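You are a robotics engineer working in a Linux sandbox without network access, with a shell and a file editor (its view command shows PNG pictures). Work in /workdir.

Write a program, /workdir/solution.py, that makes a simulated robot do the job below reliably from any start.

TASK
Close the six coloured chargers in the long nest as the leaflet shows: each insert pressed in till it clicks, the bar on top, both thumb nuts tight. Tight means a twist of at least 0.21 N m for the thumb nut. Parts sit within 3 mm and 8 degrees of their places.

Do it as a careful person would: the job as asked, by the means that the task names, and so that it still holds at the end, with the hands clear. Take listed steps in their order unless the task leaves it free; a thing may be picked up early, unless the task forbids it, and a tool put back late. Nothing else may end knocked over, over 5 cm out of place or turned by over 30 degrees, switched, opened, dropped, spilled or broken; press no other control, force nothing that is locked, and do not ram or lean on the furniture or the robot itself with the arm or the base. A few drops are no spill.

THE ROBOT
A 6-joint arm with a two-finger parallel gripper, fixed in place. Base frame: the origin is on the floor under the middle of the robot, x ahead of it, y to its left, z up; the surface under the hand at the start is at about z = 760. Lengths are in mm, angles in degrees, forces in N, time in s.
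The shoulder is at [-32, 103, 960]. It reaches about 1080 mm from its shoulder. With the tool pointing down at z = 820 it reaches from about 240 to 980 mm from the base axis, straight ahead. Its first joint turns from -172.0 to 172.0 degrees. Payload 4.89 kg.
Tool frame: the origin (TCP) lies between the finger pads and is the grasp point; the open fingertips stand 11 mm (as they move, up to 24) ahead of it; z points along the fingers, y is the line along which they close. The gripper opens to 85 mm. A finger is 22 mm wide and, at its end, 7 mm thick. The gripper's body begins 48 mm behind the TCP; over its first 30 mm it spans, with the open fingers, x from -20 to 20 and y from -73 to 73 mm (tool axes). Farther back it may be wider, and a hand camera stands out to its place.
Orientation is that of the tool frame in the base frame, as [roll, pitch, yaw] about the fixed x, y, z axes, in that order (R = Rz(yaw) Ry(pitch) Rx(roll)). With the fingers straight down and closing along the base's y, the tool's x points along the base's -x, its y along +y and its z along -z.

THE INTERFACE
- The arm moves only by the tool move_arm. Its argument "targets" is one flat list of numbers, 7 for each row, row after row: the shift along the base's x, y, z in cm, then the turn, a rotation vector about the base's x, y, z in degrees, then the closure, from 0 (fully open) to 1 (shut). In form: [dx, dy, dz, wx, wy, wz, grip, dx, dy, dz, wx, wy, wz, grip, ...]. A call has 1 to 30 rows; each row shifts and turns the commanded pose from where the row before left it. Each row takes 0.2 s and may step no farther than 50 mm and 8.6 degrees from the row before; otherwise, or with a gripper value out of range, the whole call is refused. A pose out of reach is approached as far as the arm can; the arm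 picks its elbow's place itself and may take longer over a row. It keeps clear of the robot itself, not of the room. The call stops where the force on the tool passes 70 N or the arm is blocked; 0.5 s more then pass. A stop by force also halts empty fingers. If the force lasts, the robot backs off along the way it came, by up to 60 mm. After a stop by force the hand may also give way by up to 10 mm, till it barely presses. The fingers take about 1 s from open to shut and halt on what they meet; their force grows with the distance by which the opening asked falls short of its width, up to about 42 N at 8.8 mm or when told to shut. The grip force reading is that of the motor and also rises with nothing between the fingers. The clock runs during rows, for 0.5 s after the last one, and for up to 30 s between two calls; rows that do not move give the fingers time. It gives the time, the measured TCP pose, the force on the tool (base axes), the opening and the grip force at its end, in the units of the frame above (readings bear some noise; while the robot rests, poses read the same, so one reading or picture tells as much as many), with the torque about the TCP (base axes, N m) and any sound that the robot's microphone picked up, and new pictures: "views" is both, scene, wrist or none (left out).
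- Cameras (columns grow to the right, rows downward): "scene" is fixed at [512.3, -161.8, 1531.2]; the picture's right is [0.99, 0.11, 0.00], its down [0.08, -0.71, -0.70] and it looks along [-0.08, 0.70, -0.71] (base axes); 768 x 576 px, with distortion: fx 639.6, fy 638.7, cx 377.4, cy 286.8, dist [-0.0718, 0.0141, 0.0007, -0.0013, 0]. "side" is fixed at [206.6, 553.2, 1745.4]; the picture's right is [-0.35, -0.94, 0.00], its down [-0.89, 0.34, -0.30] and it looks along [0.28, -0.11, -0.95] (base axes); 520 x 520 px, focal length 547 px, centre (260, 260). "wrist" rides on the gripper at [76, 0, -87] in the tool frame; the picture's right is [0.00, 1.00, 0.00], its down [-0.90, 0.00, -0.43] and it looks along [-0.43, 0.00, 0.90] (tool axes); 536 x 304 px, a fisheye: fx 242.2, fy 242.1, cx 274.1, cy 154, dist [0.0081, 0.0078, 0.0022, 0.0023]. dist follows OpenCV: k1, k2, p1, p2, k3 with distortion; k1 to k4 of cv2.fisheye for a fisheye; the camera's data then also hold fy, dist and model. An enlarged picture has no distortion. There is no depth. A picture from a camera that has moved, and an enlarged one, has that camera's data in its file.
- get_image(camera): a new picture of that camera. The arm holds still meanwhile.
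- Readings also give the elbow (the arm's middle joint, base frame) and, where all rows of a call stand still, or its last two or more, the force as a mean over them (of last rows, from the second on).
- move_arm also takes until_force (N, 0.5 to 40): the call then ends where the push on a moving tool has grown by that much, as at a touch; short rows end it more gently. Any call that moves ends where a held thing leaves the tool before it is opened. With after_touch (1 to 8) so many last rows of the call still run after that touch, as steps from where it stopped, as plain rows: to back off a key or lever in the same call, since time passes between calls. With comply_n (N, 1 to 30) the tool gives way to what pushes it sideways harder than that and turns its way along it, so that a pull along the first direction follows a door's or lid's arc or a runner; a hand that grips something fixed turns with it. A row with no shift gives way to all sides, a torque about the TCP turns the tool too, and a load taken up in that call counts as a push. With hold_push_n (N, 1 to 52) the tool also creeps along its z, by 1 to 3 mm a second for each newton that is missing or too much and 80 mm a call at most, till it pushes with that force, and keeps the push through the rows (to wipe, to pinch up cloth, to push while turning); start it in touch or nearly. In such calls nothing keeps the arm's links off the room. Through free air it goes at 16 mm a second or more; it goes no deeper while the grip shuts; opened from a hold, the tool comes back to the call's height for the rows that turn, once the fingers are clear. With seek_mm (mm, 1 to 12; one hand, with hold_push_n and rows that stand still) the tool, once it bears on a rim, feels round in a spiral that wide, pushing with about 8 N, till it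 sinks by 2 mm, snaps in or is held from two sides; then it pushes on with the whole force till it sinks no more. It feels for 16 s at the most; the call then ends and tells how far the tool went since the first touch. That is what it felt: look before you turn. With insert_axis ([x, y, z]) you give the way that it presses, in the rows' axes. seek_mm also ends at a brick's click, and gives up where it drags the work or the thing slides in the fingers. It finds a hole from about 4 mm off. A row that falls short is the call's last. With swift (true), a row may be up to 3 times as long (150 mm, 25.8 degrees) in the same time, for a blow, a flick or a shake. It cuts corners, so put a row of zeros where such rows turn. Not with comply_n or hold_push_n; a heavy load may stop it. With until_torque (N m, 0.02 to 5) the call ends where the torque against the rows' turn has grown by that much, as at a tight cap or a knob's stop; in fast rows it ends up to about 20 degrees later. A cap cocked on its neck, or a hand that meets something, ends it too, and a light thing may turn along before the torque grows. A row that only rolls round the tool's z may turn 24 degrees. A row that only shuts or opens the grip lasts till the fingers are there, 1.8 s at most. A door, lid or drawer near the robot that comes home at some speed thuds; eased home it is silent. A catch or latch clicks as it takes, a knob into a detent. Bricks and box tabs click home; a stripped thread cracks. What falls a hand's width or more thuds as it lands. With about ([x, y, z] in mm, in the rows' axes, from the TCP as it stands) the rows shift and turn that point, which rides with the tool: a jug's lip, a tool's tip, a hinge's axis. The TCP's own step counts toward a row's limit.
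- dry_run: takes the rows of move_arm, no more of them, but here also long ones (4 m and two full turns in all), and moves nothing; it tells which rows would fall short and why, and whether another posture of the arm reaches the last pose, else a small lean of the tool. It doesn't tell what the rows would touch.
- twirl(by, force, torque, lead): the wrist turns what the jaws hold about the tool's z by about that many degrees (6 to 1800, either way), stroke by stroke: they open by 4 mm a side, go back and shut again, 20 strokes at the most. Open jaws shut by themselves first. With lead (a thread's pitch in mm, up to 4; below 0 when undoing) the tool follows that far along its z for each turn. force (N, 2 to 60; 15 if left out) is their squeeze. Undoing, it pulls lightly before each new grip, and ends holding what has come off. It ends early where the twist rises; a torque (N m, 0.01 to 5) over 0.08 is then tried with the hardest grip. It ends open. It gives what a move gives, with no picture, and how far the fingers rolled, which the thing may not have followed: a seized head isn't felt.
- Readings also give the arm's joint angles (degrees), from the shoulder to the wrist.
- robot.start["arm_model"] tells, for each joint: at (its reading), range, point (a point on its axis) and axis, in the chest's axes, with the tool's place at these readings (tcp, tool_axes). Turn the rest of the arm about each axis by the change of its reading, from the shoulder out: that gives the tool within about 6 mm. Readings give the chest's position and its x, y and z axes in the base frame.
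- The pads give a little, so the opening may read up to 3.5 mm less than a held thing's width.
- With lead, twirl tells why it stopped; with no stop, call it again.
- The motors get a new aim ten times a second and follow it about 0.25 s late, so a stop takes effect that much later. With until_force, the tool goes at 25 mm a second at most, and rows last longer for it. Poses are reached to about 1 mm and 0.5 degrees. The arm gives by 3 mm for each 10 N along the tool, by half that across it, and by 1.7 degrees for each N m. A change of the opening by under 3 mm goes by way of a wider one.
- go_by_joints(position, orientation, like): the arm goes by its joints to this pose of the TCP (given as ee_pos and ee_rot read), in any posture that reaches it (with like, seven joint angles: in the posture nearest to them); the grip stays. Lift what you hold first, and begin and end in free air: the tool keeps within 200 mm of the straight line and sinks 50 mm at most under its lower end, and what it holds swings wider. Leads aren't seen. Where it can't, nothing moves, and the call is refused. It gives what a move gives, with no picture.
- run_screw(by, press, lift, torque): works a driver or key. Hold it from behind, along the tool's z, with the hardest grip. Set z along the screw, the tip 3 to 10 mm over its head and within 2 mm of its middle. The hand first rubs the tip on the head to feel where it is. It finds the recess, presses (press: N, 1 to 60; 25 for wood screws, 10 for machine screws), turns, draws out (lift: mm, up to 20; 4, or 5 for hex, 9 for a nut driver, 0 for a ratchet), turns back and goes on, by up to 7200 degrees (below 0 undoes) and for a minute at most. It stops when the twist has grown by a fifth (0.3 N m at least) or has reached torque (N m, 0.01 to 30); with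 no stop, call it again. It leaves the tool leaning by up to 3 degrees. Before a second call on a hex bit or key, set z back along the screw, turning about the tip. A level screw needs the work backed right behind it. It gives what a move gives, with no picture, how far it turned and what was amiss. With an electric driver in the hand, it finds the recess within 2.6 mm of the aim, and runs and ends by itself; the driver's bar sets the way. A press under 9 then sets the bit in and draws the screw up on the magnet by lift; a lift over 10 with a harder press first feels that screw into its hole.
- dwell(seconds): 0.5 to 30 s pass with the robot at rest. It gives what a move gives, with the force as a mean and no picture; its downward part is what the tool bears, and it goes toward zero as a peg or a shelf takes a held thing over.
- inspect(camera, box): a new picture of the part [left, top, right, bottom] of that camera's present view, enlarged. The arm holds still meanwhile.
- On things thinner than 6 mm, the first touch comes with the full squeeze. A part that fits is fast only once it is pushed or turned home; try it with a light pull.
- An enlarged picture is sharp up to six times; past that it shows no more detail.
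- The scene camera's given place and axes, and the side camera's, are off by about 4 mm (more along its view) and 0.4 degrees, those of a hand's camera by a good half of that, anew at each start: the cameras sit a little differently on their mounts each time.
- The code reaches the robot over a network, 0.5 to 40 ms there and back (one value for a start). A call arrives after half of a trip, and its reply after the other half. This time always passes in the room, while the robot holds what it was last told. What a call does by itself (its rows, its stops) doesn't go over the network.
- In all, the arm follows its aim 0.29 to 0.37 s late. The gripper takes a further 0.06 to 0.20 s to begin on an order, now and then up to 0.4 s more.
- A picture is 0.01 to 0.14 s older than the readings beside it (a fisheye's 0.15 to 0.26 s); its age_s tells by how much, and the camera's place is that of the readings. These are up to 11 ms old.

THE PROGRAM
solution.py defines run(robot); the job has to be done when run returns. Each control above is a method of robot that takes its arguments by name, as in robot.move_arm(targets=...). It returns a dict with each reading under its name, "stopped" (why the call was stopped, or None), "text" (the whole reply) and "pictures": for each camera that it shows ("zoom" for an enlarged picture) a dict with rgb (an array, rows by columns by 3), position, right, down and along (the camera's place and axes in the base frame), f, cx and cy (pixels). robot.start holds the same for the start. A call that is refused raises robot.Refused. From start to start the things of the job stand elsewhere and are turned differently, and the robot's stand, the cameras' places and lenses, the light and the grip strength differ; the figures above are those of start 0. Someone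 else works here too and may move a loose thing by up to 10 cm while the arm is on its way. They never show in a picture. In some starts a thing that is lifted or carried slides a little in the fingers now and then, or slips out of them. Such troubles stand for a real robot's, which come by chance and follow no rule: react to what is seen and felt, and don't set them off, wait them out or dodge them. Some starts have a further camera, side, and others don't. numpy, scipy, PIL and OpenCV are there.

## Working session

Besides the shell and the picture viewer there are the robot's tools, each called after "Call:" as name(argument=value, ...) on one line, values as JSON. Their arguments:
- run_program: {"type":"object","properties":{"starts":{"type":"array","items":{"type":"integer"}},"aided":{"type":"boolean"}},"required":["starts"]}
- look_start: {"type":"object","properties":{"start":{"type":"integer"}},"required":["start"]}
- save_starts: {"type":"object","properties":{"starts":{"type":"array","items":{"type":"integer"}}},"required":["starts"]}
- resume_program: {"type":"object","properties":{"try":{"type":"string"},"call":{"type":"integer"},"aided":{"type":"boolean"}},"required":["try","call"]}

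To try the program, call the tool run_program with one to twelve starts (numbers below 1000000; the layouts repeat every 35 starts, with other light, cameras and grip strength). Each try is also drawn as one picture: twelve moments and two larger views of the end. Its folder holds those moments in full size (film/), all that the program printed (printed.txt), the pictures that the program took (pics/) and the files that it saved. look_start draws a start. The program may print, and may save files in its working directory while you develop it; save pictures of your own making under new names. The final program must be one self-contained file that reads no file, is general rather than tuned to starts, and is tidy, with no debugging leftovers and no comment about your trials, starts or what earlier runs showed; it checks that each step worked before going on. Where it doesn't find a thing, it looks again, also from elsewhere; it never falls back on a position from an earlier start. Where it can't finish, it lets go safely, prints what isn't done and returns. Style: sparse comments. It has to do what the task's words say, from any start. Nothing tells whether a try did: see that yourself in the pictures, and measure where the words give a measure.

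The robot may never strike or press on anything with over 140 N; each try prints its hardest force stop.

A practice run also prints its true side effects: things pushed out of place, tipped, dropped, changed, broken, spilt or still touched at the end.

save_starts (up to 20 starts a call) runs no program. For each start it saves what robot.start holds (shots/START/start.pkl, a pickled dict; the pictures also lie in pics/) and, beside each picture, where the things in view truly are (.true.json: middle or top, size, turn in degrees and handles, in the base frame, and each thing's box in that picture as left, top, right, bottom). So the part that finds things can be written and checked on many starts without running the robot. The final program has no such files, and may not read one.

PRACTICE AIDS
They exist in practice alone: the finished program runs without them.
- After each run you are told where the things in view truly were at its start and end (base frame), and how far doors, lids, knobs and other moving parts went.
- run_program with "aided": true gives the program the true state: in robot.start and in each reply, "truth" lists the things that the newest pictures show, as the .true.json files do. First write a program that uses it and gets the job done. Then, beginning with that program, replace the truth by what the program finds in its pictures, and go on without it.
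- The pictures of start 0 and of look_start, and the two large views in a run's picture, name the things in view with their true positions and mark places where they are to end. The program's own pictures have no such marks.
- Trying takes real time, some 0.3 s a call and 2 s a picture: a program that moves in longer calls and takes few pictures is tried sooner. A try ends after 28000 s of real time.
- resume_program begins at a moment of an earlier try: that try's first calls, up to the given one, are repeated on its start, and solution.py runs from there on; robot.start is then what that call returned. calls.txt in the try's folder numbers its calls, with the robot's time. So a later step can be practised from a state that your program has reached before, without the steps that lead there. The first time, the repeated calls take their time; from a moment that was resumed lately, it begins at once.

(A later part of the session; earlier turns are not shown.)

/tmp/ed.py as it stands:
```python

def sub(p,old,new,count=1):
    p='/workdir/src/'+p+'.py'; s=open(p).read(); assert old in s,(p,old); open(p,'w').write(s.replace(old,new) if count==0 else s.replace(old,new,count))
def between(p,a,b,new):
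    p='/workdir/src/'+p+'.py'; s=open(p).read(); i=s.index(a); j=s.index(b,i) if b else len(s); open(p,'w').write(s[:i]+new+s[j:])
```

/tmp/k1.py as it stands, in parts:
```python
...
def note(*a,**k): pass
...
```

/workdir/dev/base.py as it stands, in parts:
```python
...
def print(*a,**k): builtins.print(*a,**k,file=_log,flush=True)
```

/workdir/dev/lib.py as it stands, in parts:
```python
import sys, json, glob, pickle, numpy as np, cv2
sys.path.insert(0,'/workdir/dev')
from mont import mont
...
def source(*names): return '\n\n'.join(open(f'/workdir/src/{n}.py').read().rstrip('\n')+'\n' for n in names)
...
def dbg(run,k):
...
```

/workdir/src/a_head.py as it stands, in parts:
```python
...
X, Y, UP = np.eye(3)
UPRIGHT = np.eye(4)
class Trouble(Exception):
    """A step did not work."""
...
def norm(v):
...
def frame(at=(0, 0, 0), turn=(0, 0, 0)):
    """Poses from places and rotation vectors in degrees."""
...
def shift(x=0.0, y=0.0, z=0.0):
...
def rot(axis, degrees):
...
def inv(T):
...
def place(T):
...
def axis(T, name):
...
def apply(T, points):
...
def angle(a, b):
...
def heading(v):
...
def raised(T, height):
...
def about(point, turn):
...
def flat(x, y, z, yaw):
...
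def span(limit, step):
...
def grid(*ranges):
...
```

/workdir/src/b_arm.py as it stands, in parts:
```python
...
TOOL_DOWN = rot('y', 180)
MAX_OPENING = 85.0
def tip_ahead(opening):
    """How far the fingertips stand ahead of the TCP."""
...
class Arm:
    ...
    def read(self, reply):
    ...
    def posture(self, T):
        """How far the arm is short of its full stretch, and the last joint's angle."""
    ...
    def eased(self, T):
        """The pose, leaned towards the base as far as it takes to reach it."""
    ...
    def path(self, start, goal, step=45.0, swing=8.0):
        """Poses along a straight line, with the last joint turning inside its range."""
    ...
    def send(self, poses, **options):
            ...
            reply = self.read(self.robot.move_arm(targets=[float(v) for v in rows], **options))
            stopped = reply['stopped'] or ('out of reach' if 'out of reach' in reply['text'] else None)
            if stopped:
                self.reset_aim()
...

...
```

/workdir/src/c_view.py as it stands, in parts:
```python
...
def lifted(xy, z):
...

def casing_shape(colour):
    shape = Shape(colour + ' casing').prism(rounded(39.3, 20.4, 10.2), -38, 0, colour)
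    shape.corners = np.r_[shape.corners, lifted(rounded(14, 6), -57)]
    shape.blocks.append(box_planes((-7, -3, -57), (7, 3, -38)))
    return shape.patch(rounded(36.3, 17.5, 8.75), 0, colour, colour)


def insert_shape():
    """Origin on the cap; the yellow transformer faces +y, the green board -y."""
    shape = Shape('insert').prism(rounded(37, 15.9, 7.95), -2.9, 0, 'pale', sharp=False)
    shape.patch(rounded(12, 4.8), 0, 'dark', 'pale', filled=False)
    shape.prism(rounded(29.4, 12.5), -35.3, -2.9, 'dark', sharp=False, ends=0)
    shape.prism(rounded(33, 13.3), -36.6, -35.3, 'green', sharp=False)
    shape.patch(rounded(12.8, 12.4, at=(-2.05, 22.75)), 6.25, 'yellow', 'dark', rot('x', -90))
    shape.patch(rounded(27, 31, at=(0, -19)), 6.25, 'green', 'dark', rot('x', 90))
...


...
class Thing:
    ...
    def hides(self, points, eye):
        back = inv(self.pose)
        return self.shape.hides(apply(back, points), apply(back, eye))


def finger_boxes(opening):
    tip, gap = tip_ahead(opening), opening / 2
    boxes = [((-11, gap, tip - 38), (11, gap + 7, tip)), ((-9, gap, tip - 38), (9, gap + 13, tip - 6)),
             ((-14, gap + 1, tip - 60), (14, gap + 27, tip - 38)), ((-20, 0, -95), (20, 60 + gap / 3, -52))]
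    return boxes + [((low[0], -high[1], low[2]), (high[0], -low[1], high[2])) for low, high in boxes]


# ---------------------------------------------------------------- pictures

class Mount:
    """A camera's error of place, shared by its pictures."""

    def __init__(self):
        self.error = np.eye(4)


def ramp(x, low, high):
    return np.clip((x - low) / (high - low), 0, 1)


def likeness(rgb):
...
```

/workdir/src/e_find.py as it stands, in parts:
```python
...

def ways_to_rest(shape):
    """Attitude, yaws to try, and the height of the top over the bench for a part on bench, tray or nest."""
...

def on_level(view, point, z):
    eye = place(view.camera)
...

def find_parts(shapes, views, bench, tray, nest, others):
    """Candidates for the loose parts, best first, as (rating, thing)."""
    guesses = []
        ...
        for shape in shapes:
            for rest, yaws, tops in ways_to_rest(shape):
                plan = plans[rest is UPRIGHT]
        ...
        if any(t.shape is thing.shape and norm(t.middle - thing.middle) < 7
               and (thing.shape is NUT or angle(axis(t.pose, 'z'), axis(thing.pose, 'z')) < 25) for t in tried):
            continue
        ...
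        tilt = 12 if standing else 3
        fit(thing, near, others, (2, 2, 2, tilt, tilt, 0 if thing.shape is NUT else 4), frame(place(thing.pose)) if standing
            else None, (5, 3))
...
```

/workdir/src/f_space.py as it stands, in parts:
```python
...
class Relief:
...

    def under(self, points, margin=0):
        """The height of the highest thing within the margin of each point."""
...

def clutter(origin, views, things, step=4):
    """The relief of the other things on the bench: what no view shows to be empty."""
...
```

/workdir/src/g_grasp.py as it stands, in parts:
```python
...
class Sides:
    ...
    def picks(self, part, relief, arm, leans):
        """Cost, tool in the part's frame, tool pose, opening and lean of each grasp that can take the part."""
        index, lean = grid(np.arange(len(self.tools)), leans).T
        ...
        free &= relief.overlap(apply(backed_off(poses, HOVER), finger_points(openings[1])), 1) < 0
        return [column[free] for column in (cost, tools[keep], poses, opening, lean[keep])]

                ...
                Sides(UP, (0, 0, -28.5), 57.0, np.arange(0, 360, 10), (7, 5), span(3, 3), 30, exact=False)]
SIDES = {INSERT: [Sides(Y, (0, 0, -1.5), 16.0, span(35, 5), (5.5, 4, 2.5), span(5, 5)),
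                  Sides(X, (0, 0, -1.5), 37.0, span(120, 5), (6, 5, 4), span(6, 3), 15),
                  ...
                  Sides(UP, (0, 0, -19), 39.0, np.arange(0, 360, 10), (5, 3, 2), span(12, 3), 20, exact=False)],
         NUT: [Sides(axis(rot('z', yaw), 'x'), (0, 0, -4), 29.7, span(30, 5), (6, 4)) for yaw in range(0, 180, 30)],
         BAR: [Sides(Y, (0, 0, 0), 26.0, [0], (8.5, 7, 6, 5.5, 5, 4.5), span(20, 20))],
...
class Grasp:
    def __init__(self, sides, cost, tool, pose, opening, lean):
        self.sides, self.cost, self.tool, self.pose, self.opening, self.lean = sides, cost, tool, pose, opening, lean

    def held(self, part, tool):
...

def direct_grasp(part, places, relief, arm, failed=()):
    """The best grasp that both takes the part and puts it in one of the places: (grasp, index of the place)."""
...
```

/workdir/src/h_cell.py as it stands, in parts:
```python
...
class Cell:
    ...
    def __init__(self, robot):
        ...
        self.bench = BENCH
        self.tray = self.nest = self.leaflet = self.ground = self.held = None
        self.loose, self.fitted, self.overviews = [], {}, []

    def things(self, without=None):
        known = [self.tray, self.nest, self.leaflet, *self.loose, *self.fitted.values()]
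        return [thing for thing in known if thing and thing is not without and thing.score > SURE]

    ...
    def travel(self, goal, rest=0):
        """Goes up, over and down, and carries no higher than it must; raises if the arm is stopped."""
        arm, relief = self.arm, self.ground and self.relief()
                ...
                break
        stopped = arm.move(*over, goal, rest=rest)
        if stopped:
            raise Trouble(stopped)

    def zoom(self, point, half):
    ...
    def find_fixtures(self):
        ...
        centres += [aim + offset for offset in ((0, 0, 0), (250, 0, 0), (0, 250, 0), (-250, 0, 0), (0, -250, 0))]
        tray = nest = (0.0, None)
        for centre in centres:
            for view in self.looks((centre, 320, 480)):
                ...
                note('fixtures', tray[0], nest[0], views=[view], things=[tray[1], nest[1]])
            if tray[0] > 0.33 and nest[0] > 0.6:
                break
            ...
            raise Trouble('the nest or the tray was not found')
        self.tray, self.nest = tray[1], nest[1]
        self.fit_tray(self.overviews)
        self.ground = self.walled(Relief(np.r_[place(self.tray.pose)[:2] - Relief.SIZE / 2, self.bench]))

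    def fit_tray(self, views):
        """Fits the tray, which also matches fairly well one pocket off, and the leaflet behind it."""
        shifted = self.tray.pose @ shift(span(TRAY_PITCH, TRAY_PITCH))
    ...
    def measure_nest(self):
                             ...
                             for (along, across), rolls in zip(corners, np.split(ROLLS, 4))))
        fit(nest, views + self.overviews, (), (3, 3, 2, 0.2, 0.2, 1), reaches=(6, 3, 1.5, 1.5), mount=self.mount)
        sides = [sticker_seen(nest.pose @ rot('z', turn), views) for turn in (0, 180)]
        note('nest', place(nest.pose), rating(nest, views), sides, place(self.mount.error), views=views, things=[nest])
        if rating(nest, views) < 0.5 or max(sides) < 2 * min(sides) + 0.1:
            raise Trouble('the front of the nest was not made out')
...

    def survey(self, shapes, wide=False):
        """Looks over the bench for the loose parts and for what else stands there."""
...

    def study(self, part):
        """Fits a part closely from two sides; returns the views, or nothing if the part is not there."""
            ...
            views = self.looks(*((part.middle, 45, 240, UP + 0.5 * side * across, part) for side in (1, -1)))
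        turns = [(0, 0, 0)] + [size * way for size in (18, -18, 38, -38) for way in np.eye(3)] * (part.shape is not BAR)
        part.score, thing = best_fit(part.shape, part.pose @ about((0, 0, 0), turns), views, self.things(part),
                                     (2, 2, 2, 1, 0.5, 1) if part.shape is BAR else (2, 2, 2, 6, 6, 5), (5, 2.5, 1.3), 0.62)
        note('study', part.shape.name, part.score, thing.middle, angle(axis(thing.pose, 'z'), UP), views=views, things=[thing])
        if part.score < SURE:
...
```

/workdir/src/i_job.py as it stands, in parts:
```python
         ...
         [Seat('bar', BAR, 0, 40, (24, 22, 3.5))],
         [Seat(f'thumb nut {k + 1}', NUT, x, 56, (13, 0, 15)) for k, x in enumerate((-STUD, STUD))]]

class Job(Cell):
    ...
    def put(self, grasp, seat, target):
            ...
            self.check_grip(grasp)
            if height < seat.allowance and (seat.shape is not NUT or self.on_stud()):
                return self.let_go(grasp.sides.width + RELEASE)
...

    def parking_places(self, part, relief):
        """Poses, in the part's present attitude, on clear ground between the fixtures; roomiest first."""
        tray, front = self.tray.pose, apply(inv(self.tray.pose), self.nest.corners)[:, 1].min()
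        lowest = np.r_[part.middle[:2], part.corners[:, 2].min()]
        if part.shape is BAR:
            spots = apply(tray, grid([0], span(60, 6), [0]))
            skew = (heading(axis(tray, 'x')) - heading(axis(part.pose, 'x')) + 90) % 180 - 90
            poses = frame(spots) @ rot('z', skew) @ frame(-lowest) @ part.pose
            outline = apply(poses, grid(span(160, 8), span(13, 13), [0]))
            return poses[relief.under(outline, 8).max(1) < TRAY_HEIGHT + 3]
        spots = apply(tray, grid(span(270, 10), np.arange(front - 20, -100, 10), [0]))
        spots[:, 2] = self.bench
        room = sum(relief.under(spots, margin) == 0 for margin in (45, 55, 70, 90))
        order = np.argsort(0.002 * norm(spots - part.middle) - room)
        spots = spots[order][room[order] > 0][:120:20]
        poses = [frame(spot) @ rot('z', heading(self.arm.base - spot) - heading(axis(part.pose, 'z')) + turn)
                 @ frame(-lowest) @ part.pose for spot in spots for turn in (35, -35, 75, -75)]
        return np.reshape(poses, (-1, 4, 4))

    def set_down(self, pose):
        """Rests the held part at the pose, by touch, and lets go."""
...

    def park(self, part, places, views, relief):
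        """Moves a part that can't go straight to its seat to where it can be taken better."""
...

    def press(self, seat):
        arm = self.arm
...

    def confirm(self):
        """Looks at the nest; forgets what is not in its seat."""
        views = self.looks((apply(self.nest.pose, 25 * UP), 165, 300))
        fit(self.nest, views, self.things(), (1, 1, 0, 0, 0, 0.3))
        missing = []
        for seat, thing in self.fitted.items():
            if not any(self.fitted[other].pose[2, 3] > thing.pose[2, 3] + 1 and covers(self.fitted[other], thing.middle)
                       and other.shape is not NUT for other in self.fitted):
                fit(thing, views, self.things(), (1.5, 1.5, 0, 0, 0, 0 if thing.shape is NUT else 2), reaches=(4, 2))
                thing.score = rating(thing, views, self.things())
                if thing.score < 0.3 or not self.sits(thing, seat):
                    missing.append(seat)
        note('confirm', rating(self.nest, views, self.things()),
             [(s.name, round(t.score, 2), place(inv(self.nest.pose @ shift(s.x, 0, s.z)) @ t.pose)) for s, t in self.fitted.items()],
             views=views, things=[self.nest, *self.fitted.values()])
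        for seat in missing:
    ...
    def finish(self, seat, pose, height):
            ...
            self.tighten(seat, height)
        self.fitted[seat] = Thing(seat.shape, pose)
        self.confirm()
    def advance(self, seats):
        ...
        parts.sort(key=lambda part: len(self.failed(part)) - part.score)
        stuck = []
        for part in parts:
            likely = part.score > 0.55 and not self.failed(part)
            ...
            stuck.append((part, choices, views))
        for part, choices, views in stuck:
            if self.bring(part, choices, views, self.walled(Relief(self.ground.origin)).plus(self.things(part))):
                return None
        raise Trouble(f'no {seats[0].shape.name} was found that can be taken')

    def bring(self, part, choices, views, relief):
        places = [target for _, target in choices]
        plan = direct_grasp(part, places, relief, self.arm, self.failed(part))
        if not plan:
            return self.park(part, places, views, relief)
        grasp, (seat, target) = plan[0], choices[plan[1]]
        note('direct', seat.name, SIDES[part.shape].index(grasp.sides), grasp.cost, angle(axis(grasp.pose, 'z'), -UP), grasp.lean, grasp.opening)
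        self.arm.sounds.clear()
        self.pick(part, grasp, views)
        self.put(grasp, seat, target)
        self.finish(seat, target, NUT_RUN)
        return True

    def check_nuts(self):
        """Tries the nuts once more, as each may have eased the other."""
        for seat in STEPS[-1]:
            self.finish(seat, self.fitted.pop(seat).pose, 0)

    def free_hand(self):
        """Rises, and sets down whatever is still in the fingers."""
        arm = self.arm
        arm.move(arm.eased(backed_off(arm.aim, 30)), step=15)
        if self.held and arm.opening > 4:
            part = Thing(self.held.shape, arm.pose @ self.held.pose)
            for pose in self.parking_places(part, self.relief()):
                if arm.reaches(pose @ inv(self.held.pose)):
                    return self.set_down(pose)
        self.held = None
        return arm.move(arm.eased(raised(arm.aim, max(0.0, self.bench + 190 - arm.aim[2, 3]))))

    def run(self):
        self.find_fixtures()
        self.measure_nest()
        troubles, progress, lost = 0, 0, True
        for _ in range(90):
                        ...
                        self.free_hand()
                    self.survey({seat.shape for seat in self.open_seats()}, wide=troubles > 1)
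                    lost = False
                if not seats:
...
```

View /tmp/m.jpg

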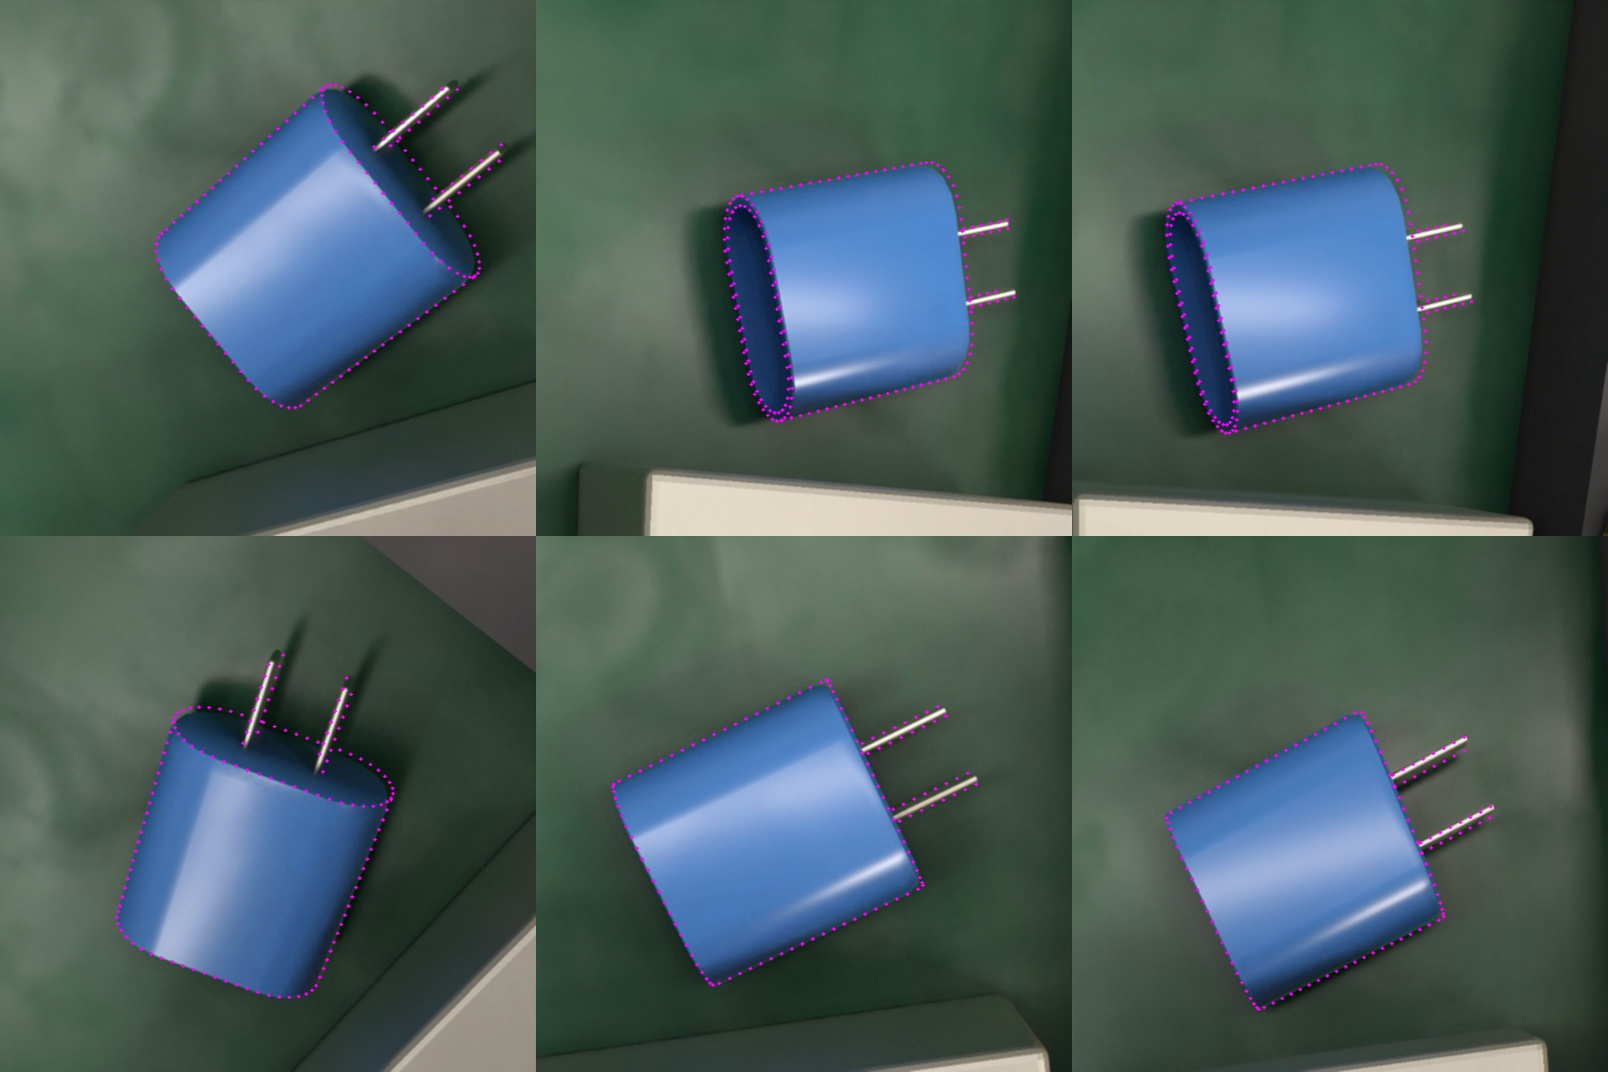

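```bash
cd /workdir && cat > /tmp/cf.py <<'E'
import re,glob,sys,numpy as np,collections
for f in sorted(glob.glob(f'/workdir/runs/{sys.argv[1]}*/log.txt')):
    D=collections.defaultdict(list); L=open(f).read()
    for l in L.split('\n'):
        m=re.search(r'\] confirm ([\d.]+)',l)
        if m:
            D['nest'].append(float(m[1]))
            for n,s in re.findall(r"\('([a-z ]+?)(?: \d)?', ([\d.]+)",l): D[n.split()[0]].append(float(s))
    H=[float(x) for x in re.findall(r'\] hold ([\d.]+)',L)]; LL=[float(x) for x in re.findall(r'\] last look ([\d.]+)',L)]
    S=[float(x) for x in re.findall(r'\] study [a-z ]+ ([\d.]+)',L)]
    print(f[14:25],{k:min(v) for k,v in D.items()},'hold',sorted(H)[:3],'last',sorted(LL)[:2],'study',[s for s in sorted(S) if .27<s<.55][:5])
E
python3 /tmp/cf.py 023; cat dev/plan.py
```

```text
023_start1/ {'nest': 0.85, 'yellow': 0.58, 'blue': 0.63, 'red': 0.54, 'insert': 0.77, 'bar': 0.8, 'thumb': 0.52} hold [0.48, 0.5, 0.5] last [0.35, 0.37] study [0.51]
023_start12 {'nest': 0.88, 'yellow': 0.72, 'red': 0.65, 'blue': 0.66, 'insert': 0.75, 'bar': 0.78, 'thumb': 0.0} hold [0.54, 0.56, 0.57] last [0.42, 0.5] study []
023_start15 {'nest': 0.93, 'red': 0.72, 'blue': 0.67, 'yellow': 0.72} hold [0.63, 0.7, 0.7] last [0.23, 0.59] study [0.39, 0.45, 0.46, 0.46, 0.47]
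023_start18 {'nest': 0.65, 'yellow': 0.71, 'blue': 0.61, 'red': 0.74, 'insert': 0.78, 'bar': 0.85, 'thumb': 0.17} hold [0.46, 0.49, 0.52] last [0.35, 0.39] study [0.49]
023_start2/ {'nest': 0.87, 'yellow': 0.65, 'red': 0.57, 'blue': 0.56, 'insert': 0.78, 'bar': 0.82, 'thumb': 0.53} hold [0.54, 0.55, 0.64] last [0.36, 0.39] study []
023_start4/ {'nest': 0.84, 'yellow': 0.7, 'red': 0.71, 'blue': 0.57, 'insert': 0.8, 'bar': 0.86, 'thumb': 0.73} hold [0.54, 0.54, 0.58] last [0.32, 0.41] study []
023_start6/ {'nest': 0.89, 'yellow': 0.69, 'red': 0.6, 'blue': 0.62, 'insert': 0.75, 'bar': 0.82, 'thumb': 0.51} hold [0.53, 0.56, 0.57] last [0.51, 0.53] study [0.49]
023_start7/ {'nest': 0.9, 'red': 0.66, 'blue': 0.6, 'yellow': 0.7, 'insert': 0.79, 'bar': 0.83, 'thumb': 0.53} hold [0.49, 0.49, 0.5] last [0.68, 0.69] study []
import sys,time; sys.path.insert(0,'dev')
from lib import *
def note(*a,**k): pass
exec(source('a_head','b_arm','c_view','d_fit','e_find','f_space','g_grasp'))
class R: pass
rb=R(); rb.start=pickle.load(open('shots/0/start.pkl','rb')); arm=Arm(rb)
D=pickle.load(open('dev/layouts.pkl','rb'))
SH={s.name:s for s in [*CASINGS.values()]}; SH.update({'power insert':INSERT,'thumb nut':NUT,'clamp bar':BAR,'closing nest':NEST})
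BOX=Shape('box',30).prism(rounded(90,75),-40,0,'pale'); FOAM=Shape('box',30).prism(rounded(130,130),-22,0,'pale'); SC=Shape('box',30).prism(rounded(45,22),-40,0,'pale')
def layout(s):
    s,C,T=[v for v in D.values() if v[0]==s][0]; TR=flat(*C,788,-45); things=[]
    for t in T:
        sh=SH[t['name']]; R_=rot('z',t['yaw'])
        if t['tilt']>80: R_=R_@rot('x',t['tilt'])
        elif t['tilt']>3: R_=R_@rot('y',-8)
        mid={NEST:[0,0,4.5]}.get(sh,sh.middle); th=Thing(sh,frame(t['centre'])@R_@frame(-np.array(mid))); th.t=t; things.append(th)
    fixed=[Thing(TRAY,TR),Thing(LEAFLET,TR@shift(30,155,-28)@rot('x',60)),Thing(BOX,TR@shift(-245,-65,12)),Thing(FOAM,TR@shift(255,50,-6)),Thing(SC,TR@shift(-241,82,12))]
    nest=[t for t in things if t.shape is NEST][0]; things.remove(nest)
    return TR,nest,fixed+[nest],things
if __name__=='__main__':
  for s in map(int,sys.argv[1:]):
    TR,nest,fixed,parts=layout(s); base=Relief(np.r_[TR[:2,3]-520,760]); N=nest.pose
    cas=[Thing(CASINGS['red'],N@shift(x,0,24)@rot('z',90)) for x in POCKETS]
    for p in parts:
        kind=p.shape.name.split()[-1]; loc=apply(inv(TR),p.middle)
        if kind=='casing': others=[q for q in parts if q is not p]+cas[::2]; places=[cas[k].pose@rot('z',f) for k in (1,5) for f in (0,180)]
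        elif kind=='insert': others=[q for q in parts if q is not p and 'casing' not in q.shape.name]+cas; places=[c.pose@shift(z=3) for c in cas]
        elif kind=='bar': others=[q for q in parts if q.shape is NUT]+cas; places=[N@shift(z=40)@rot('z',f) for f in (0,180)]
        else: others=cas; places=[N@shift(142,0,62.5)@rot('z',f) for f in (0,90)]
        t0=time.time(); rel=base.plus(fixed+others); pl=direct_grasp(p,places,rel,arm); g=pl[0] if pl else any_grasp(p,rel,arm,[])
        if g is None or not pl or g.cost>35 or p.t['tilt']>80:
            ok=''.join('01'[direct_grasp(p,[q],rel,arm) is not None] for q in places) if pl and kind=='insert' else ''
            print(s,kind,loc.round(),'y%d t%d'%((p.t['yaw']+225)%360-180,p.t['tilt']),'DIRECT' if pl else 'park' if g else 'NONE!!!!!!!!!',g and 'fam%d cost %.0f tilt %.0f lean %.1f open %.0f'%(SIDES[p.shape].index(g.sides),g.cost,angle(axis(g.pose,'z'),-UP),g.lean,g.opening-g.sides.width),ok,'%.1fs'%(time.time()-t0))
```

```bash
cd /workdir && cp -r src /tmp/src_023 && cat > /tmp/p.py <<'E'
exec(open('/tmp/ed.py').read())
# arm
sub('b_arm',"""            stopped = reply['stopped'] or ('out of reach' if 'out of reach' in reply['text'] else None)
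""","""            short = 'out of reach' in reply['text'] or norm(place(self.pose) - place(self.aim)) > 7
            stopped = reply['stopped'] or ('the arm fell short' if short else None)
""")
# shapes
between('c_view',"def casing_shape","def insert_shape",'''def casing_shape(colour):
    """Origin in the mouth; of the pins, only the narrow sides shine."""
    shape = Shape(colour + ' casing').prism(rounded(39.3, 20.4, 10.2), -40, 0, colour)
    shape.patch(rounded(36.3, 17.5, 8.75), 0, colour, colour)
    for x, side in grid([-6.35, 6.35], [1, -1]):
        T = shift(x, 3.15 * side, -48.5) @ rot('x', -90 * side)
        shape.patch(rounded(1.3, 16), 0, 'pale', 'dark', T, filled=False)
        shape.add_spots(grid([0], span(6, 3), [0]), UP, 'pale', T)
    shape.corners = np.r_[shape.corners, lifted(rounded(14, 6), -57)]
    shape.blocks.append(box_planes((-7, -3, -57), (7, 3, -40)))
    return shape


''')
sub('c_view',"""        return self.shape.hides(apply(back, points), apply(back, eye))

""","""        return self.shape.hides(apply(back, points), apply(back, eye))

    def takes_in(self, other):
        local, (low, high) = apply(inv(self.pose), other.middle), self.shape.bounds
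        return np.all((local > low - 5) & (local < high + 5))


class Rider(Thing):
    \"\"\"A thing that goes where its carrier goes.\"\"\"

    def __init__(self, shape, pose, carrier):
        self.carrier = carrier
        super().__init__(shape, pose)

    @property
    def pose(self):
        return self.carrier.pose @ self.local

    @pose.setter
    def pose(self, pose):
        self.local = inv(self.carrier.pose) @ pose

""")
# finding
between('e_find',"def ways_to_rest","def on_level",'''def ways_to_rest(shape, fallen):
    """Attitude, yaws to try, and the height of the top over the bench for a part on bench, tray or nest."""
    def lying(name, turns, height, yaws=FULL_TURN):
        return [(rot(name, turn), yaws, height + np.array([0, TRAY_HEIGHT, NEST_HEIGHT])) for turn in turns]

    if shape is INSERT:
        return [(UPRIGHT, HALF_TURN, (38, 49, 68))] + lying('x', (87, -87), 16.5) + fallen * lying('y', (87, -87), 37)
    if shape is NUT:
        return [(UPRIGHT, [0], (16, 42, 57))] + fallen * (lying('x', [180], 16, [0]) + lying('x', [90], 29.2))
    return [(UPRIGHT, HALF_TURN, (57, 62, 65))] + lying('x', [90], 20.4)


''')
sub('e_find',"def find_parts(shapes, views, bench, tray, nest, others):\n    \"\"\"Candidates for the loose parts, best first, as (rating, thing).\"\"\"","def find_parts(shapes, views, bench, tray, nest, others, fallen):\n    \"\"\"Candidates for the loose parts, as (rating, thing).\"\"\"")
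sub('e_find',"in ways_to_rest(shape):","in ways_to_rest(shape, fallen):")
sub('e_find',"and (thing.shape is NUT or angle(axis(t.pose, 'z'), axis(thing.pose, 'z')) < 25) for t in tried):","and angle(axis(t.pose, 'z'), axis(thing.pose, 'z')) < 25 for t in tried):")
between('e_find',"        fit(thing, near, others, (2, 2, 2, tilt",None,'''        fit(thing, near, others, (2, 2, 2, tilt, tilt, 4), frame(place(thing.pose)) if standing else None, (5, 3))
        if standing:
            thing = better_flip(thing, near, others)
        found.append((rating(thing, near, others), thing))
    return found
''')
# relief
sub('f_space',"""    def under(self""","""    def shrunk(self):
        \"\"\"A hopeful relief, for a last try by touch.\"\"\"
        return Relief(self.origin - 1.2 * UP, cv2.erode(self.heights, np.ones((5, 5), np.uint8)))

    def under(self""")
between('f_space',"def clutter(",None,'''def clutter(origin, views, things, before=None):
    """The relief of the other things on the bench: what no view shows to be empty, out of what was there before."""
    step = 2 if before else 4
    cells = np.arange(0, Relief.SIZE, step) + step // 2
    floor = origin + lifted(grid(cells, cells), 0)
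    grounds = [ground_seen(view, things, origin[2]) for view in views]
    heights = np.zeros(len(floor), np.uint8)
    for level in range(4, 45, 6):
        left = np.flatnonzero(before.under(floor) >= level) if before else np.arange(len(floor))
        met = np.full(len(floor), bool(before))
        for view, ground in zip(views, grounds):
            points = floor[left] + level * UP
            seen = view.shows(points)
            u, v = view.project(points[seen]).astype(int).T
            met[left[seen]] |= ground[v, u] == 255
            seen[seen] = ground[v, u] < level
            left = left[~seen]
        heights[left[met[left]]] = level + 3
    for thing in things:
        if thing.shape in (TRAY, NEST):
            heights[covers(thing, floor, 14)] = 0
    heights = ndimage.grey_opening(heights.reshape(len(cells), -1), 2)
    return Relief(origin, np.kron(heights, np.ones((step, step), np.uint8)))
''')
# grasps
sub('g_grasp',"Sides(Y, (0, 0, -1.5), 16.0, span(35, 5),","Sides(Y, (0, 0, -1.5), 16.0, span(60, 5),")
sub('g_grasp',"""         NUT: [Sides(axis(rot('z', yaw), 'x'), (0, 0, -4), 29.7, span(30, 5), (6, 4)) for yaw in range(0, 180, 30)],""",
"""         NUT: [Sides(axis(rot('z', yaw), 'x'), (0, 0, -5.5), 29.7, span(180, 7.5), (4.5, 3), span(8, 4))
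               for yaw in range(0, 180, 30)],""")
sub('g_grasp',"""    def __init__(self, sides, cost, tool, pose, opening, lean):
        self.sides, self.cost, self.tool, self.pose, self.opening, self.lean = sides, cost, tool, pose, opening, lean
""","""    def __init__(self, sides, index, cost, pose, opening):
        self.sides, self.index, self.cost, self.pose, self.opening = sides, index, cost, pose, opening
""")
sub('g_grasp',"Cost, tool in the part's frame, tool pose, opening and lean of each","Cost, tool in the part's frame, tool pose and opening of each")
sub('g_grasp',"(cost, tools[keep], poses, opening, lean[keep])]","(cost, tools[keep], poses, opening)]")
between('g_grasp',"def direct_grasp",None,'''def grasps(part, places, room, relief, arm, failed=(), parking=False):
    """Grasps, best first, that take the part clear of `room` and put it in one of the places clear of `relief`."""
    leeway = 0 if parking else {INSERT: 15, NUT: 5}.get(part.shape, 0)
    found = []
    for leans in ([0], LEANS if parking else LEANS[np.abs(LEANS) <= 6]):
        for sides in (sides for sides in SIDES[part.shape] if parking or (sides.exact and failed.count(sides) < 2)):
            cost, tools, poses, openings = sides.picks(part, room, arm, leans)
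            for index, target in enumerate(places if len(cost) else []):
                total = cost + sides.landing(target @ tools, relief, arm, leeway) + 40 * failed.count(sides)
                best = total.argmin()
                if np.isfinite(total[best]):
                    found.append(Grasp(sides, index, total[best], poses[best], openings[best]))
        if found:
            break
    return sorted(found, key=lambda grasp: grasp.cost)
''')
# cell
sub('h_cell',"""        self.tray = self.nest = self.leaflet = self.ground = self.held = None
""","""        self.tray, self.nest, self.leaflet = (Thing(shape, UPRIGHT) for shape in (TRAY, NEST, LEAFLET))
        self.ground = self.held = None
""")
sub('h_cell',"if thing and thing is not without and","if thing is not without and")
sub('h_cell','''"""Goes up, over and down, and carries no higher than it must; raises if the arm is stopped."""''','''"""Goes up, over and down, no higher than it must, and by touch where the way down is narrow."""''')
sub('h_cell',"""        stopped = arm.move(*over, goal, rest=rest)
        if stopped:
            raise Trouble(stopped)
""","""        narrow = min(relief.overlap(apply(goal, points), 5) + 5, over[1][2, 3] - goal[2, 3]) if relief else 0
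        stopped = arm.move(*over, arm.eased(raised(goal, narrow)) if narrow > 0 else goal, rest=rest)
        if stopped or (narrow > 0 and arm.feel(goal, 5, 4)):
            raise Trouble(stopped or 'the hand met something on its way down')
""")
sub('h_cell',"""        tray = nest = (0.0, None)
""","""        self.overviews, tray, nest = [], (0.0, None), (0.0, None)
""")
sub('h_cell',"nest[0] > 0.6:","nest[0] > (0.4 if self.fitted else 0.6):")
sub('h_cell',"self.tray, self.nest = tray[1], nest[1]","self.tray.pose, self.nest.pose = tray[1].pose, nest[1].pose")
sub('h_cell',"self.bench]))\n\n    def fit_tray","self.bench]))\n        self.measure_nest()\n\n    def fit_tray")
sub('h_cell',"fit(nest, views + self.overviews, (), (3","fit(nest, views + self.overviews, self.things(), (3")
sub('h_cell',"if rating(nest, views) < 0.5 or","if rating(nest, views, self.things()) < 0.5 or")
between('h_cell',"    def survey(","    def study(",'''    def follow_nest(self, views):
        """Refits the nest, which can slide; returns whether it is still about where it was."""
        fit(self.nest, views, self.things(), (3, 3, 0, 0, 0, 1), reaches=(6, 3, 1.5))
        return rating(self.nest, views, self.things()) > 0.55

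    def survey(self, shapes, expected, wide):
        """Looks over the bench for the loose parts, also in the expected poses, and for what else stands there."""
        self.arm.ask(MAX_OPENING)
        self.loose = []
        views = self.looks(*((apply(self.tray.pose, np.r_[tile, -TRAY_HEIGHT]), 175, 420)
                             for tile in TILES + OUTER_TILES * wide))
        if not self.follow_nest(views):
            self.find_fixtures()
        self.fit_tray(views + self.overviews)
        others = self.things()
        found = find_parts([shape for shape in shapes if shape is not BAR], views, self.bench, self.tray, self.nest, others, wide)
        found += find_bar(views, self.bench, others) if BAR in shapes else []
        found += [best_fit(shape, self.nest.pose @ poses, views, others, (2, 2, 3, 2, 2, 0)) for shape, poses in expected]
        for score, part in sorted(found, key=first, reverse=True):
            part.score = score
            x, y, _ = apply(inv(self.tray.pose), part.middle)
            empty_pocket = (part.shape is INSERT and len(self.fitted) < len(ORDER) and covers(self.nest, part.middle)
                            and axis(part.pose, 'z')[2] > 0.5)
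            known = any(thing.shape is part.shape and thing.takes_in(part) for thing in self.fitted.values())
            double = any(thing.takes_in(part) and part.takes_in(thing) for thing in self.loose)
            if score > 0.25 and abs(x) < 400 and y < 175 and not (empty_pocket or known or double):
                self.loose.append(part)
        self.ground = self.walled(clutter(self.ground.origin, views, self.things()))
        note('survey', [(t.shape.name, round(t.score, 2), apply(inv(self.tray.pose), t.middle).round()) for t in self.loose],
             views=views, things=self.things())

    def look_round(self, part):
        """Looks at a part from all sides, to tell how much room there is beside it."""
        views = self.looks(*((part.middle, 140, 300, UP + 0.7 * axis(rot('z', yaw), 'x')) for yaw in (0, 90, 180, 270)))
        self.ground = self.walled(clutter(self.ground.origin, views, self.things(), self.ground))
        note('look round', views=views, things=self.things())

''')
between('h_cell',"        turns = [(0, 0, 0)]","        note('study'",'''        poses, spread = [part.pose], (2, 2, 2, 1, 0.5, 1)
        if part.shape is not BAR:
            poses.append(part.pose @ about(max(part.shape.middle[2], -20) * UP, (0, 180, 0)))
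            poses += [part.pose @ frame(turn=size * way) for size in (18, -18, 38, -38) for way in np.eye(3)]
            spread = (2, 2, 2, 6, 6, 5)
        part.score, thing = best_fit(part.shape, poses, views, self.things(part), spread, (5, 2.5, 1.3), 0.62)
''')
# job
sub('i_job',"(13, 0, 15))","(13, 0, 8.5))")
sub('i_job',"if height < seat.allowance and (seat.shape is not NUT or self.on_stud()):","if height < seat.allowance or (seat.shape is NUT and height < seat.entry + 1 and self.on_stud()):")
between('i_job',"    def parking_places","    def set_down",'''    def parking_places(self, part, relief):
        """Poses for the part on clear ground, roomiest first; one that stands on its head is laid on its side."""
        tray, pose = self.tray.pose, part.pose @ rot('x', 90) if axis(part.pose, 'z')[2] < -0.7 else part.pose
        turned = Thing(part.shape, pose)
        resting = frame(-np.r_[turned.middle[:2], turned.corners[:, 2].min()]) @ pose
        if part.shape is BAR:
            skew = (heading(axis(tray, 'x')) - heading(axis(pose, 'x')) + 90) % 180 - 90
            poses = frame(apply(tray, grid([0], span(72, 6), [0]))) @ rot('z', skew) @ resting
            outline = apply(poses, grid(span(160, 8), span(13, 13), [0]))
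            return poses[relief.under(outline, 8).max(1) < TRAY_HEIGHT + 3]
        spots = apply(tray, grid(span(270, 30), np.arange(-330, -100, 20), [0]))
        spots[:, 2] = self.bench
        room = sum(relief.under(spots, margin) == 0 for margin in (45, 55, 70, 90))
        order = np.argsort(0.002 * norm(spots - part.middle) - room)
        poses = [frame(spot) @ rot('z', heading(axis(self.nest.pose, 'x')) - heading(axis(pose, 'z')) + turn) @ resting
                 for spot in spots[order][room[order] > 0][:30:6] for turn in (-15, -55, -125, -165)]
        return np.reshape(poses, (-1, 4, 4))

''')
between('i_job',"    def park(","    def press(",'''    def across_nest(self, point):
        """The two poses with the tool straight down at the point and closing along the nest, and their rolls."""
        poses = flat(*point, heading(axis(self.nest.pose, 'x')) + np.array([90, -90])) @ TOOL_DOWN
        return poses, self.arm.posture(poses)[1]

    def fingertips_at(self, point, opening):
        poses, rolls = self.across_nest(point)
        return poses[np.abs(rolls).argmin()] @ shift(z=-tip_ahead(opening))

''')
between('i_job',"    def confirm(","        note('confirm'",'''    def confirm(self):
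        """Looks at the nest; forgets what is not in its seat. The nuts are known by their twist."""
        over = apply(self.nest.pose, 25 * UP)
        views = self.looks((over, 165, 300, UP, None, np.clip(self.across_nest(over)[1], -165, 165)))
        if not self.follow_nest(views):
            raise Trouble('the nest has moved')
        missing = []
        for seat, thing in self.fitted.items():
            if seat.shape is not NUT and not any(other.shape is not NUT and other.z > seat.z
                                                 and covers(self.fitted[other], thing.middle) for other in self.fitted):
                fit(thing, views, self.things(), (1.5, 1.5, 0, 0, 0, 2), reaches=(4, 2))
                thing.score = rating(thing, views, self.things())
                if thing.score < 0.3 or not self.sits(thing, seat):
                    missing.append(seat)
''')
sub('i_job',"self.fitted[seat] = Thing(seat.shape, pose)","self.fitted[seat] = Rider(seat.shape, pose, self.nest)")
between('i_job',"        for part, choices, views in stuck:","    def check_nuts",'''        for part, choices, views in stuck:
            self.look_round(part)
            if any(self.bring(part, choices, views, room) for room in (self.relief(part), self.relief(part).shrunk())):
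                return None
        raise Trouble(f'no {seats[0].shape.name} was found that can be taken')

    def detour(self, part, places, room, relief):
        """The best way to the places by a stop on clear ground: (cost, grasp, stop), if there is one."""
        stops, ways = self.parking_places(part, relief), {}
        for grasp in grasps(part, stops, room, relief, self.arm, self.failed(part), parking=True):
            if grasp.index not in ways:
                onward = grasps(Thing(part.shape, stops[grasp.index]), places, relief, relief, self.arm)
                ways[grasp.index] = (grasp.cost + (onward[0].cost if onward else np.inf), grasp, stops[grasp.index])
        return min(ways.values(), key=first, default=(np.inf, None, None))

    def bring(self, part, choices, views, room):
        """Takes the part, clear of `room`, to a seat or to a stop on the way; returns whether there was a grasp."""
        places, relief = [target for _, target in choices], self.relief(part)
        direct = grasps(part, places, room, relief, self.arm, self.failed(part))
        if not direct or direct[0].cost > 70:
            cost, grasp, stop = self.detour(part, places, room, relief)
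            if cost + 20 < (direct[0].cost if direct else np.inf):
                note('park', SIDES[part.shape].index(grasp.sides), grasp.cost, cost, angle(axis(grasp.pose, 'z'), -UP), grasp.opening, place(stop))
                self.pick(part, grasp, views)
                self.set_down(stop)
                return True
        if direct:
            grasp, (seat, target) = direct[0], choices[direct[0].index]
            note('direct', seat.name, SIDES[part.shape].index(grasp.sides), grasp.cost, angle(axis(grasp.pose, 'z'), -UP), grasp.opening)
            self.pick(part, grasp, views)
            self.arm.sounds.clear()
            self.put(grasp, seat, target)
            self.finish(seat, target, NUT_RUN)
        return bool(direct)

''')
sub('i_job',"        self.find_fixtures()\n        self.measure_nest()\n","        self.find_fixtures()\n")
sub('i_job',"""                    self.survey({seat.shape for seat in self.open_seats()}, wide=troubles > 1)
""","""                    expected = [(seat.shape, shift(seat.x, 0, seat.z + np.linspace(0, seat.entry, 4)))
                                for seat in seats or [] if seat.shape in (BAR, NUT)]
                    self.survey({seat.shape for seat in self.open_seats()}, expected, wide=troubles > 1)
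""")
E
python3 /tmp/p.py && python3 dev/build.py && grep -n "better_flip" src/*
```

```text
1662 lines
src/e_find.py:74:def better_flip(thing, views, others):
src/e_find.py:105:            thing = better_flip(thing, near, others)
```

```bash
cd /workdir && cat > /tmp/p.py <<'E'
exec(open('/tmp/ed.py').read())
sub('i_job',"rot('z', heading(axis(self.nest.pose, 'x')) - heading(axis(pose, 'z')) + turn) @ resting","rot('z', heading(self.arm.base - spot) - heading(axis(pose, 'z')) + turn) @ resting")
sub('i_job',"for turn in (-15, -55, -125, -165)]","for turn in (35, -35, 75, -75)]")
sub('i_job',"            self.arm.sounds.clear()\n","")
sub('i_job',"        stuck = []\n","        self.arm.sounds.clear()\n        stuck = []\n")
E
python3 /tmp/p.py; cat > dev/offline.py <<'E'
import sys,re,time; sys.path.insert(0,'/workdir/dev')
from lib import *
def note(*a,**k):
    if a and a[0] in ('park','direct'):
        if a[0]=='park' or a[3]>30: print('    ',*[round(float(x),1) if isinstance(x,(float,np.floating)) else x for x in a],'cpu %.1f'%(time.time()-T0[0]))
exec(source('a_head','b_arm','c_view','d_fit','e_find','f_space','g_grasp','h_cell','i_job'))
T0=[0]
class Fake(Job):
    def __init__(s,run):
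        class R: pass
        rb=R(); rb.start=pickle.load(open('/workdir/shots/0/start.pkl','rb')); super().__init__(rb)
        L=open(f'/workdir/runs/{run}/log.txt').read(); k=int(re.search(r'\[(\d+)\] survey',L)[1])
        s.views,ts=dbg(run,k); s.tray,s.nest,s.leaflet=ts[:3]; s.bench=s.nest.pose[2,3]-NEST_HEIGHT; s.overviews=dbg(run,1)[0]; s.overviews[0].mount=s.views[0].mount
        s.ground=Relief(np.r_[place(s.tray.pose)[:2]-520,s.bench])
    def looks(s,*w): list(w); return s.views
    def look_round(s,p): print('     look round',apply(inv(s.tray.pose),p.middle).round())
    def study(s,p): T0[0]=time.time(); return s.views if p.score>SURE else []
    def pick(s,p,g,v): s.loose.remove(p); s.held=p
    def set_down(s,pose): s.loose.append(Thing(s.held.shape,pose))
    def put(s,*a): pass
    def finish(s,seat,pose,h): s.fitted[seat]=Rider(seat.shape,pose,s.nest)
if __name__=='__main__':
  for r in sys.argv[1:]:
    j=Fake(r.replace('_','_start')); t=time.time(); j.survey({s.shape for s in j.open_seats()},[],False)
    print(r,'survey %.0fs'%(time.time()-t),[(t.shape.name[:3],round(float(t.score),2)) for t in j.loose if t.score<.7],len([t for t in j.loose if t.score>SURE]))
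    try:
        for _ in range(40):
            seats=next(filter(None,([s for s in st if s not in j.fitted] for st in STEPS)),None)
            if not seats: break
            j.advance(seats)
    except Trouble as e: print('  TROUBLE',e)
E
(python3 dev/offline.py 023_4 023_6 023_15 023_18 > /tmp/o1.txt 2>&1 &  python3 dev/offline.py 023_1 023_2 023_7 023_12 > /tmp/o2.txt 2>&1; wait); cat /tmp/o1.txt /tmp/o2.txt | cut -c1-220
```

```text
023_4 survey 53s [('ins', 0.7), ('ins', 0.49), ('ins', 0.49), ('ins', 0.4), ('ins', 0.35), ('ins', 0.27)] 15
     look round [-29. 121. -20.]
     park 3 56.9 103.5 19.9 47.5 [277.75 634.18 768.2 ] cpu 3.1
     direct insert 5 1 46.6 41.9 49.0 cpu 0.4
     look round [-212.   56.  -22.]
  TROUBLE no insert was found that can be taken
023_6 survey 53s [('ins', 0.59), ('ins', 0.47), ('ins', 0.46), ('ins', 0.46), ('ins', 0.35), ('ins', 0.31), ('ins', 0.28), ('ins', 0.26), ('ins', 0.25)] 16
     park 1 77.1 123.8 7.7 42.5 [353.33 323.74 767.95] cpu 8.4
     direct insert 6 1 46.7 32.5 49.0 cpu 0.5
     park 1 19.6 66.9 2.6 49.0 [333.57 357.14 767.77] cpu 5.4
     direct insert 5 1 47.3 57.6 49.0 cpu 0.5
     look round [-19. 124. -21.]
     park 2 42.2 88.8 2.8 41.6 [353.33 323.74 768.07] cpu 9.4
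     direct insert 4 1 46.7 37.3 49.0 cpu 0.5
023_15 survey 54s [('red', 0.66), ('ins', 0.58), ('ins', 0.5), ('blu', 0.41), ('thu', 0.37), ('ins', 0.25)] 14
  TROUBLE no blue casing was found that can be taken
023_18 survey 51s [('red', 0.69), ('yel', 0.68), ('ins', 0.67), ('ins', 0.49), ('ins', 0.44), ('ins', 0.31), ('ins', 0.27)] 15
     direct red casing 2 1 36.1 35.2 49.5 cpu 0.4
     park 2 19.4 66.2 2.4 35.1 [375.48 566.19 768.01] cpu 3.7
     direct insert 5 1 46.8 32.6 49.0 cpu 0.3
     look round [-242.    3.  -20.]
     park 3 98.0 144.7 9.8 44.5 [423.91 569.41 768.18] cpu 5.6
     direct insert 6 1 46.7 37.3 49.0 cpu 0.3
     look round [ 0. 66.  3.]
  TROUBLE no bar was found that can be taken
023_1 survey 53s [('red', 0.67), ('blu', 0.55), ('ins', 0.5), ('ins', 0.45), ('ins', 0.43), ('ins', 0.4), ('ins', 0.33), ('ins', 0.28), ('ins', 0.27)] 17
     park 2 16.9 64.2 2.3 41.6 [226.21 471.2  767.65] cpu 10.4
     direct insert 1 1 47.3 57.7 49.0 cpu 0.4
023_2 survey 52s [('yel', 0.68), ('red', 0.67), ('ins', 0.63), ('ins', 0.62), ('ins', 0.47), ('ins', 0.46), ('ins', 0.44), ('ins', 0.38), ('ins', 0.37), ('ins', 0.35), ('ins', 0.33), ('ins', 0.27), ('ins', 0.26)] 15
     park 2 1.7 48.3 2.8 41.6 [430.43 273.68 768.09] cpu 4.9
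     direct insert 2 1 46.7 37.2 49.0 cpu 0.4
     park 3 33.5 80.7 2.5 51.0 [346.11 477.94 767.92] cpu 4.3
     direct insert 4 1 47.3 42.5 49.0 cpu 0.4
     look round [-241.   79.   -9.]
  TROUBLE no insert was found that can be taken
023_7 survey 51s [('thu', 0.46), ('ins', 0.28), ('ins', 0.28)] 16
     direct bar 0 35.6 5.3 38.0 cpu 0.3
023_12 survey 51s [('red', 0.69), ('ins', 0.61), ('ins', 0.56), ('ins', 0.56), ('ins', 0.56), ('ins', 0.55), ('ins', 0.55), ('ins', 0.45), ('ins', 0.32), ('ins', 0.25)] 17
     park 2 4.4 51.1 7.3 41.6 [633.12 102.7  768.17] cpu 7.0
     direct insert 5 1 46.7 37.3 49.0 cpu 0.6
     park 3 34.7 81.4 2.9 47.5 [608.37 177.14 768.29] cpu 5.4
     direct insert 6 1 46.6 37.1 49.0 cpu 0.5
     direct insert 4 1 58.6 32.1 49.0 cpu 0.4
```

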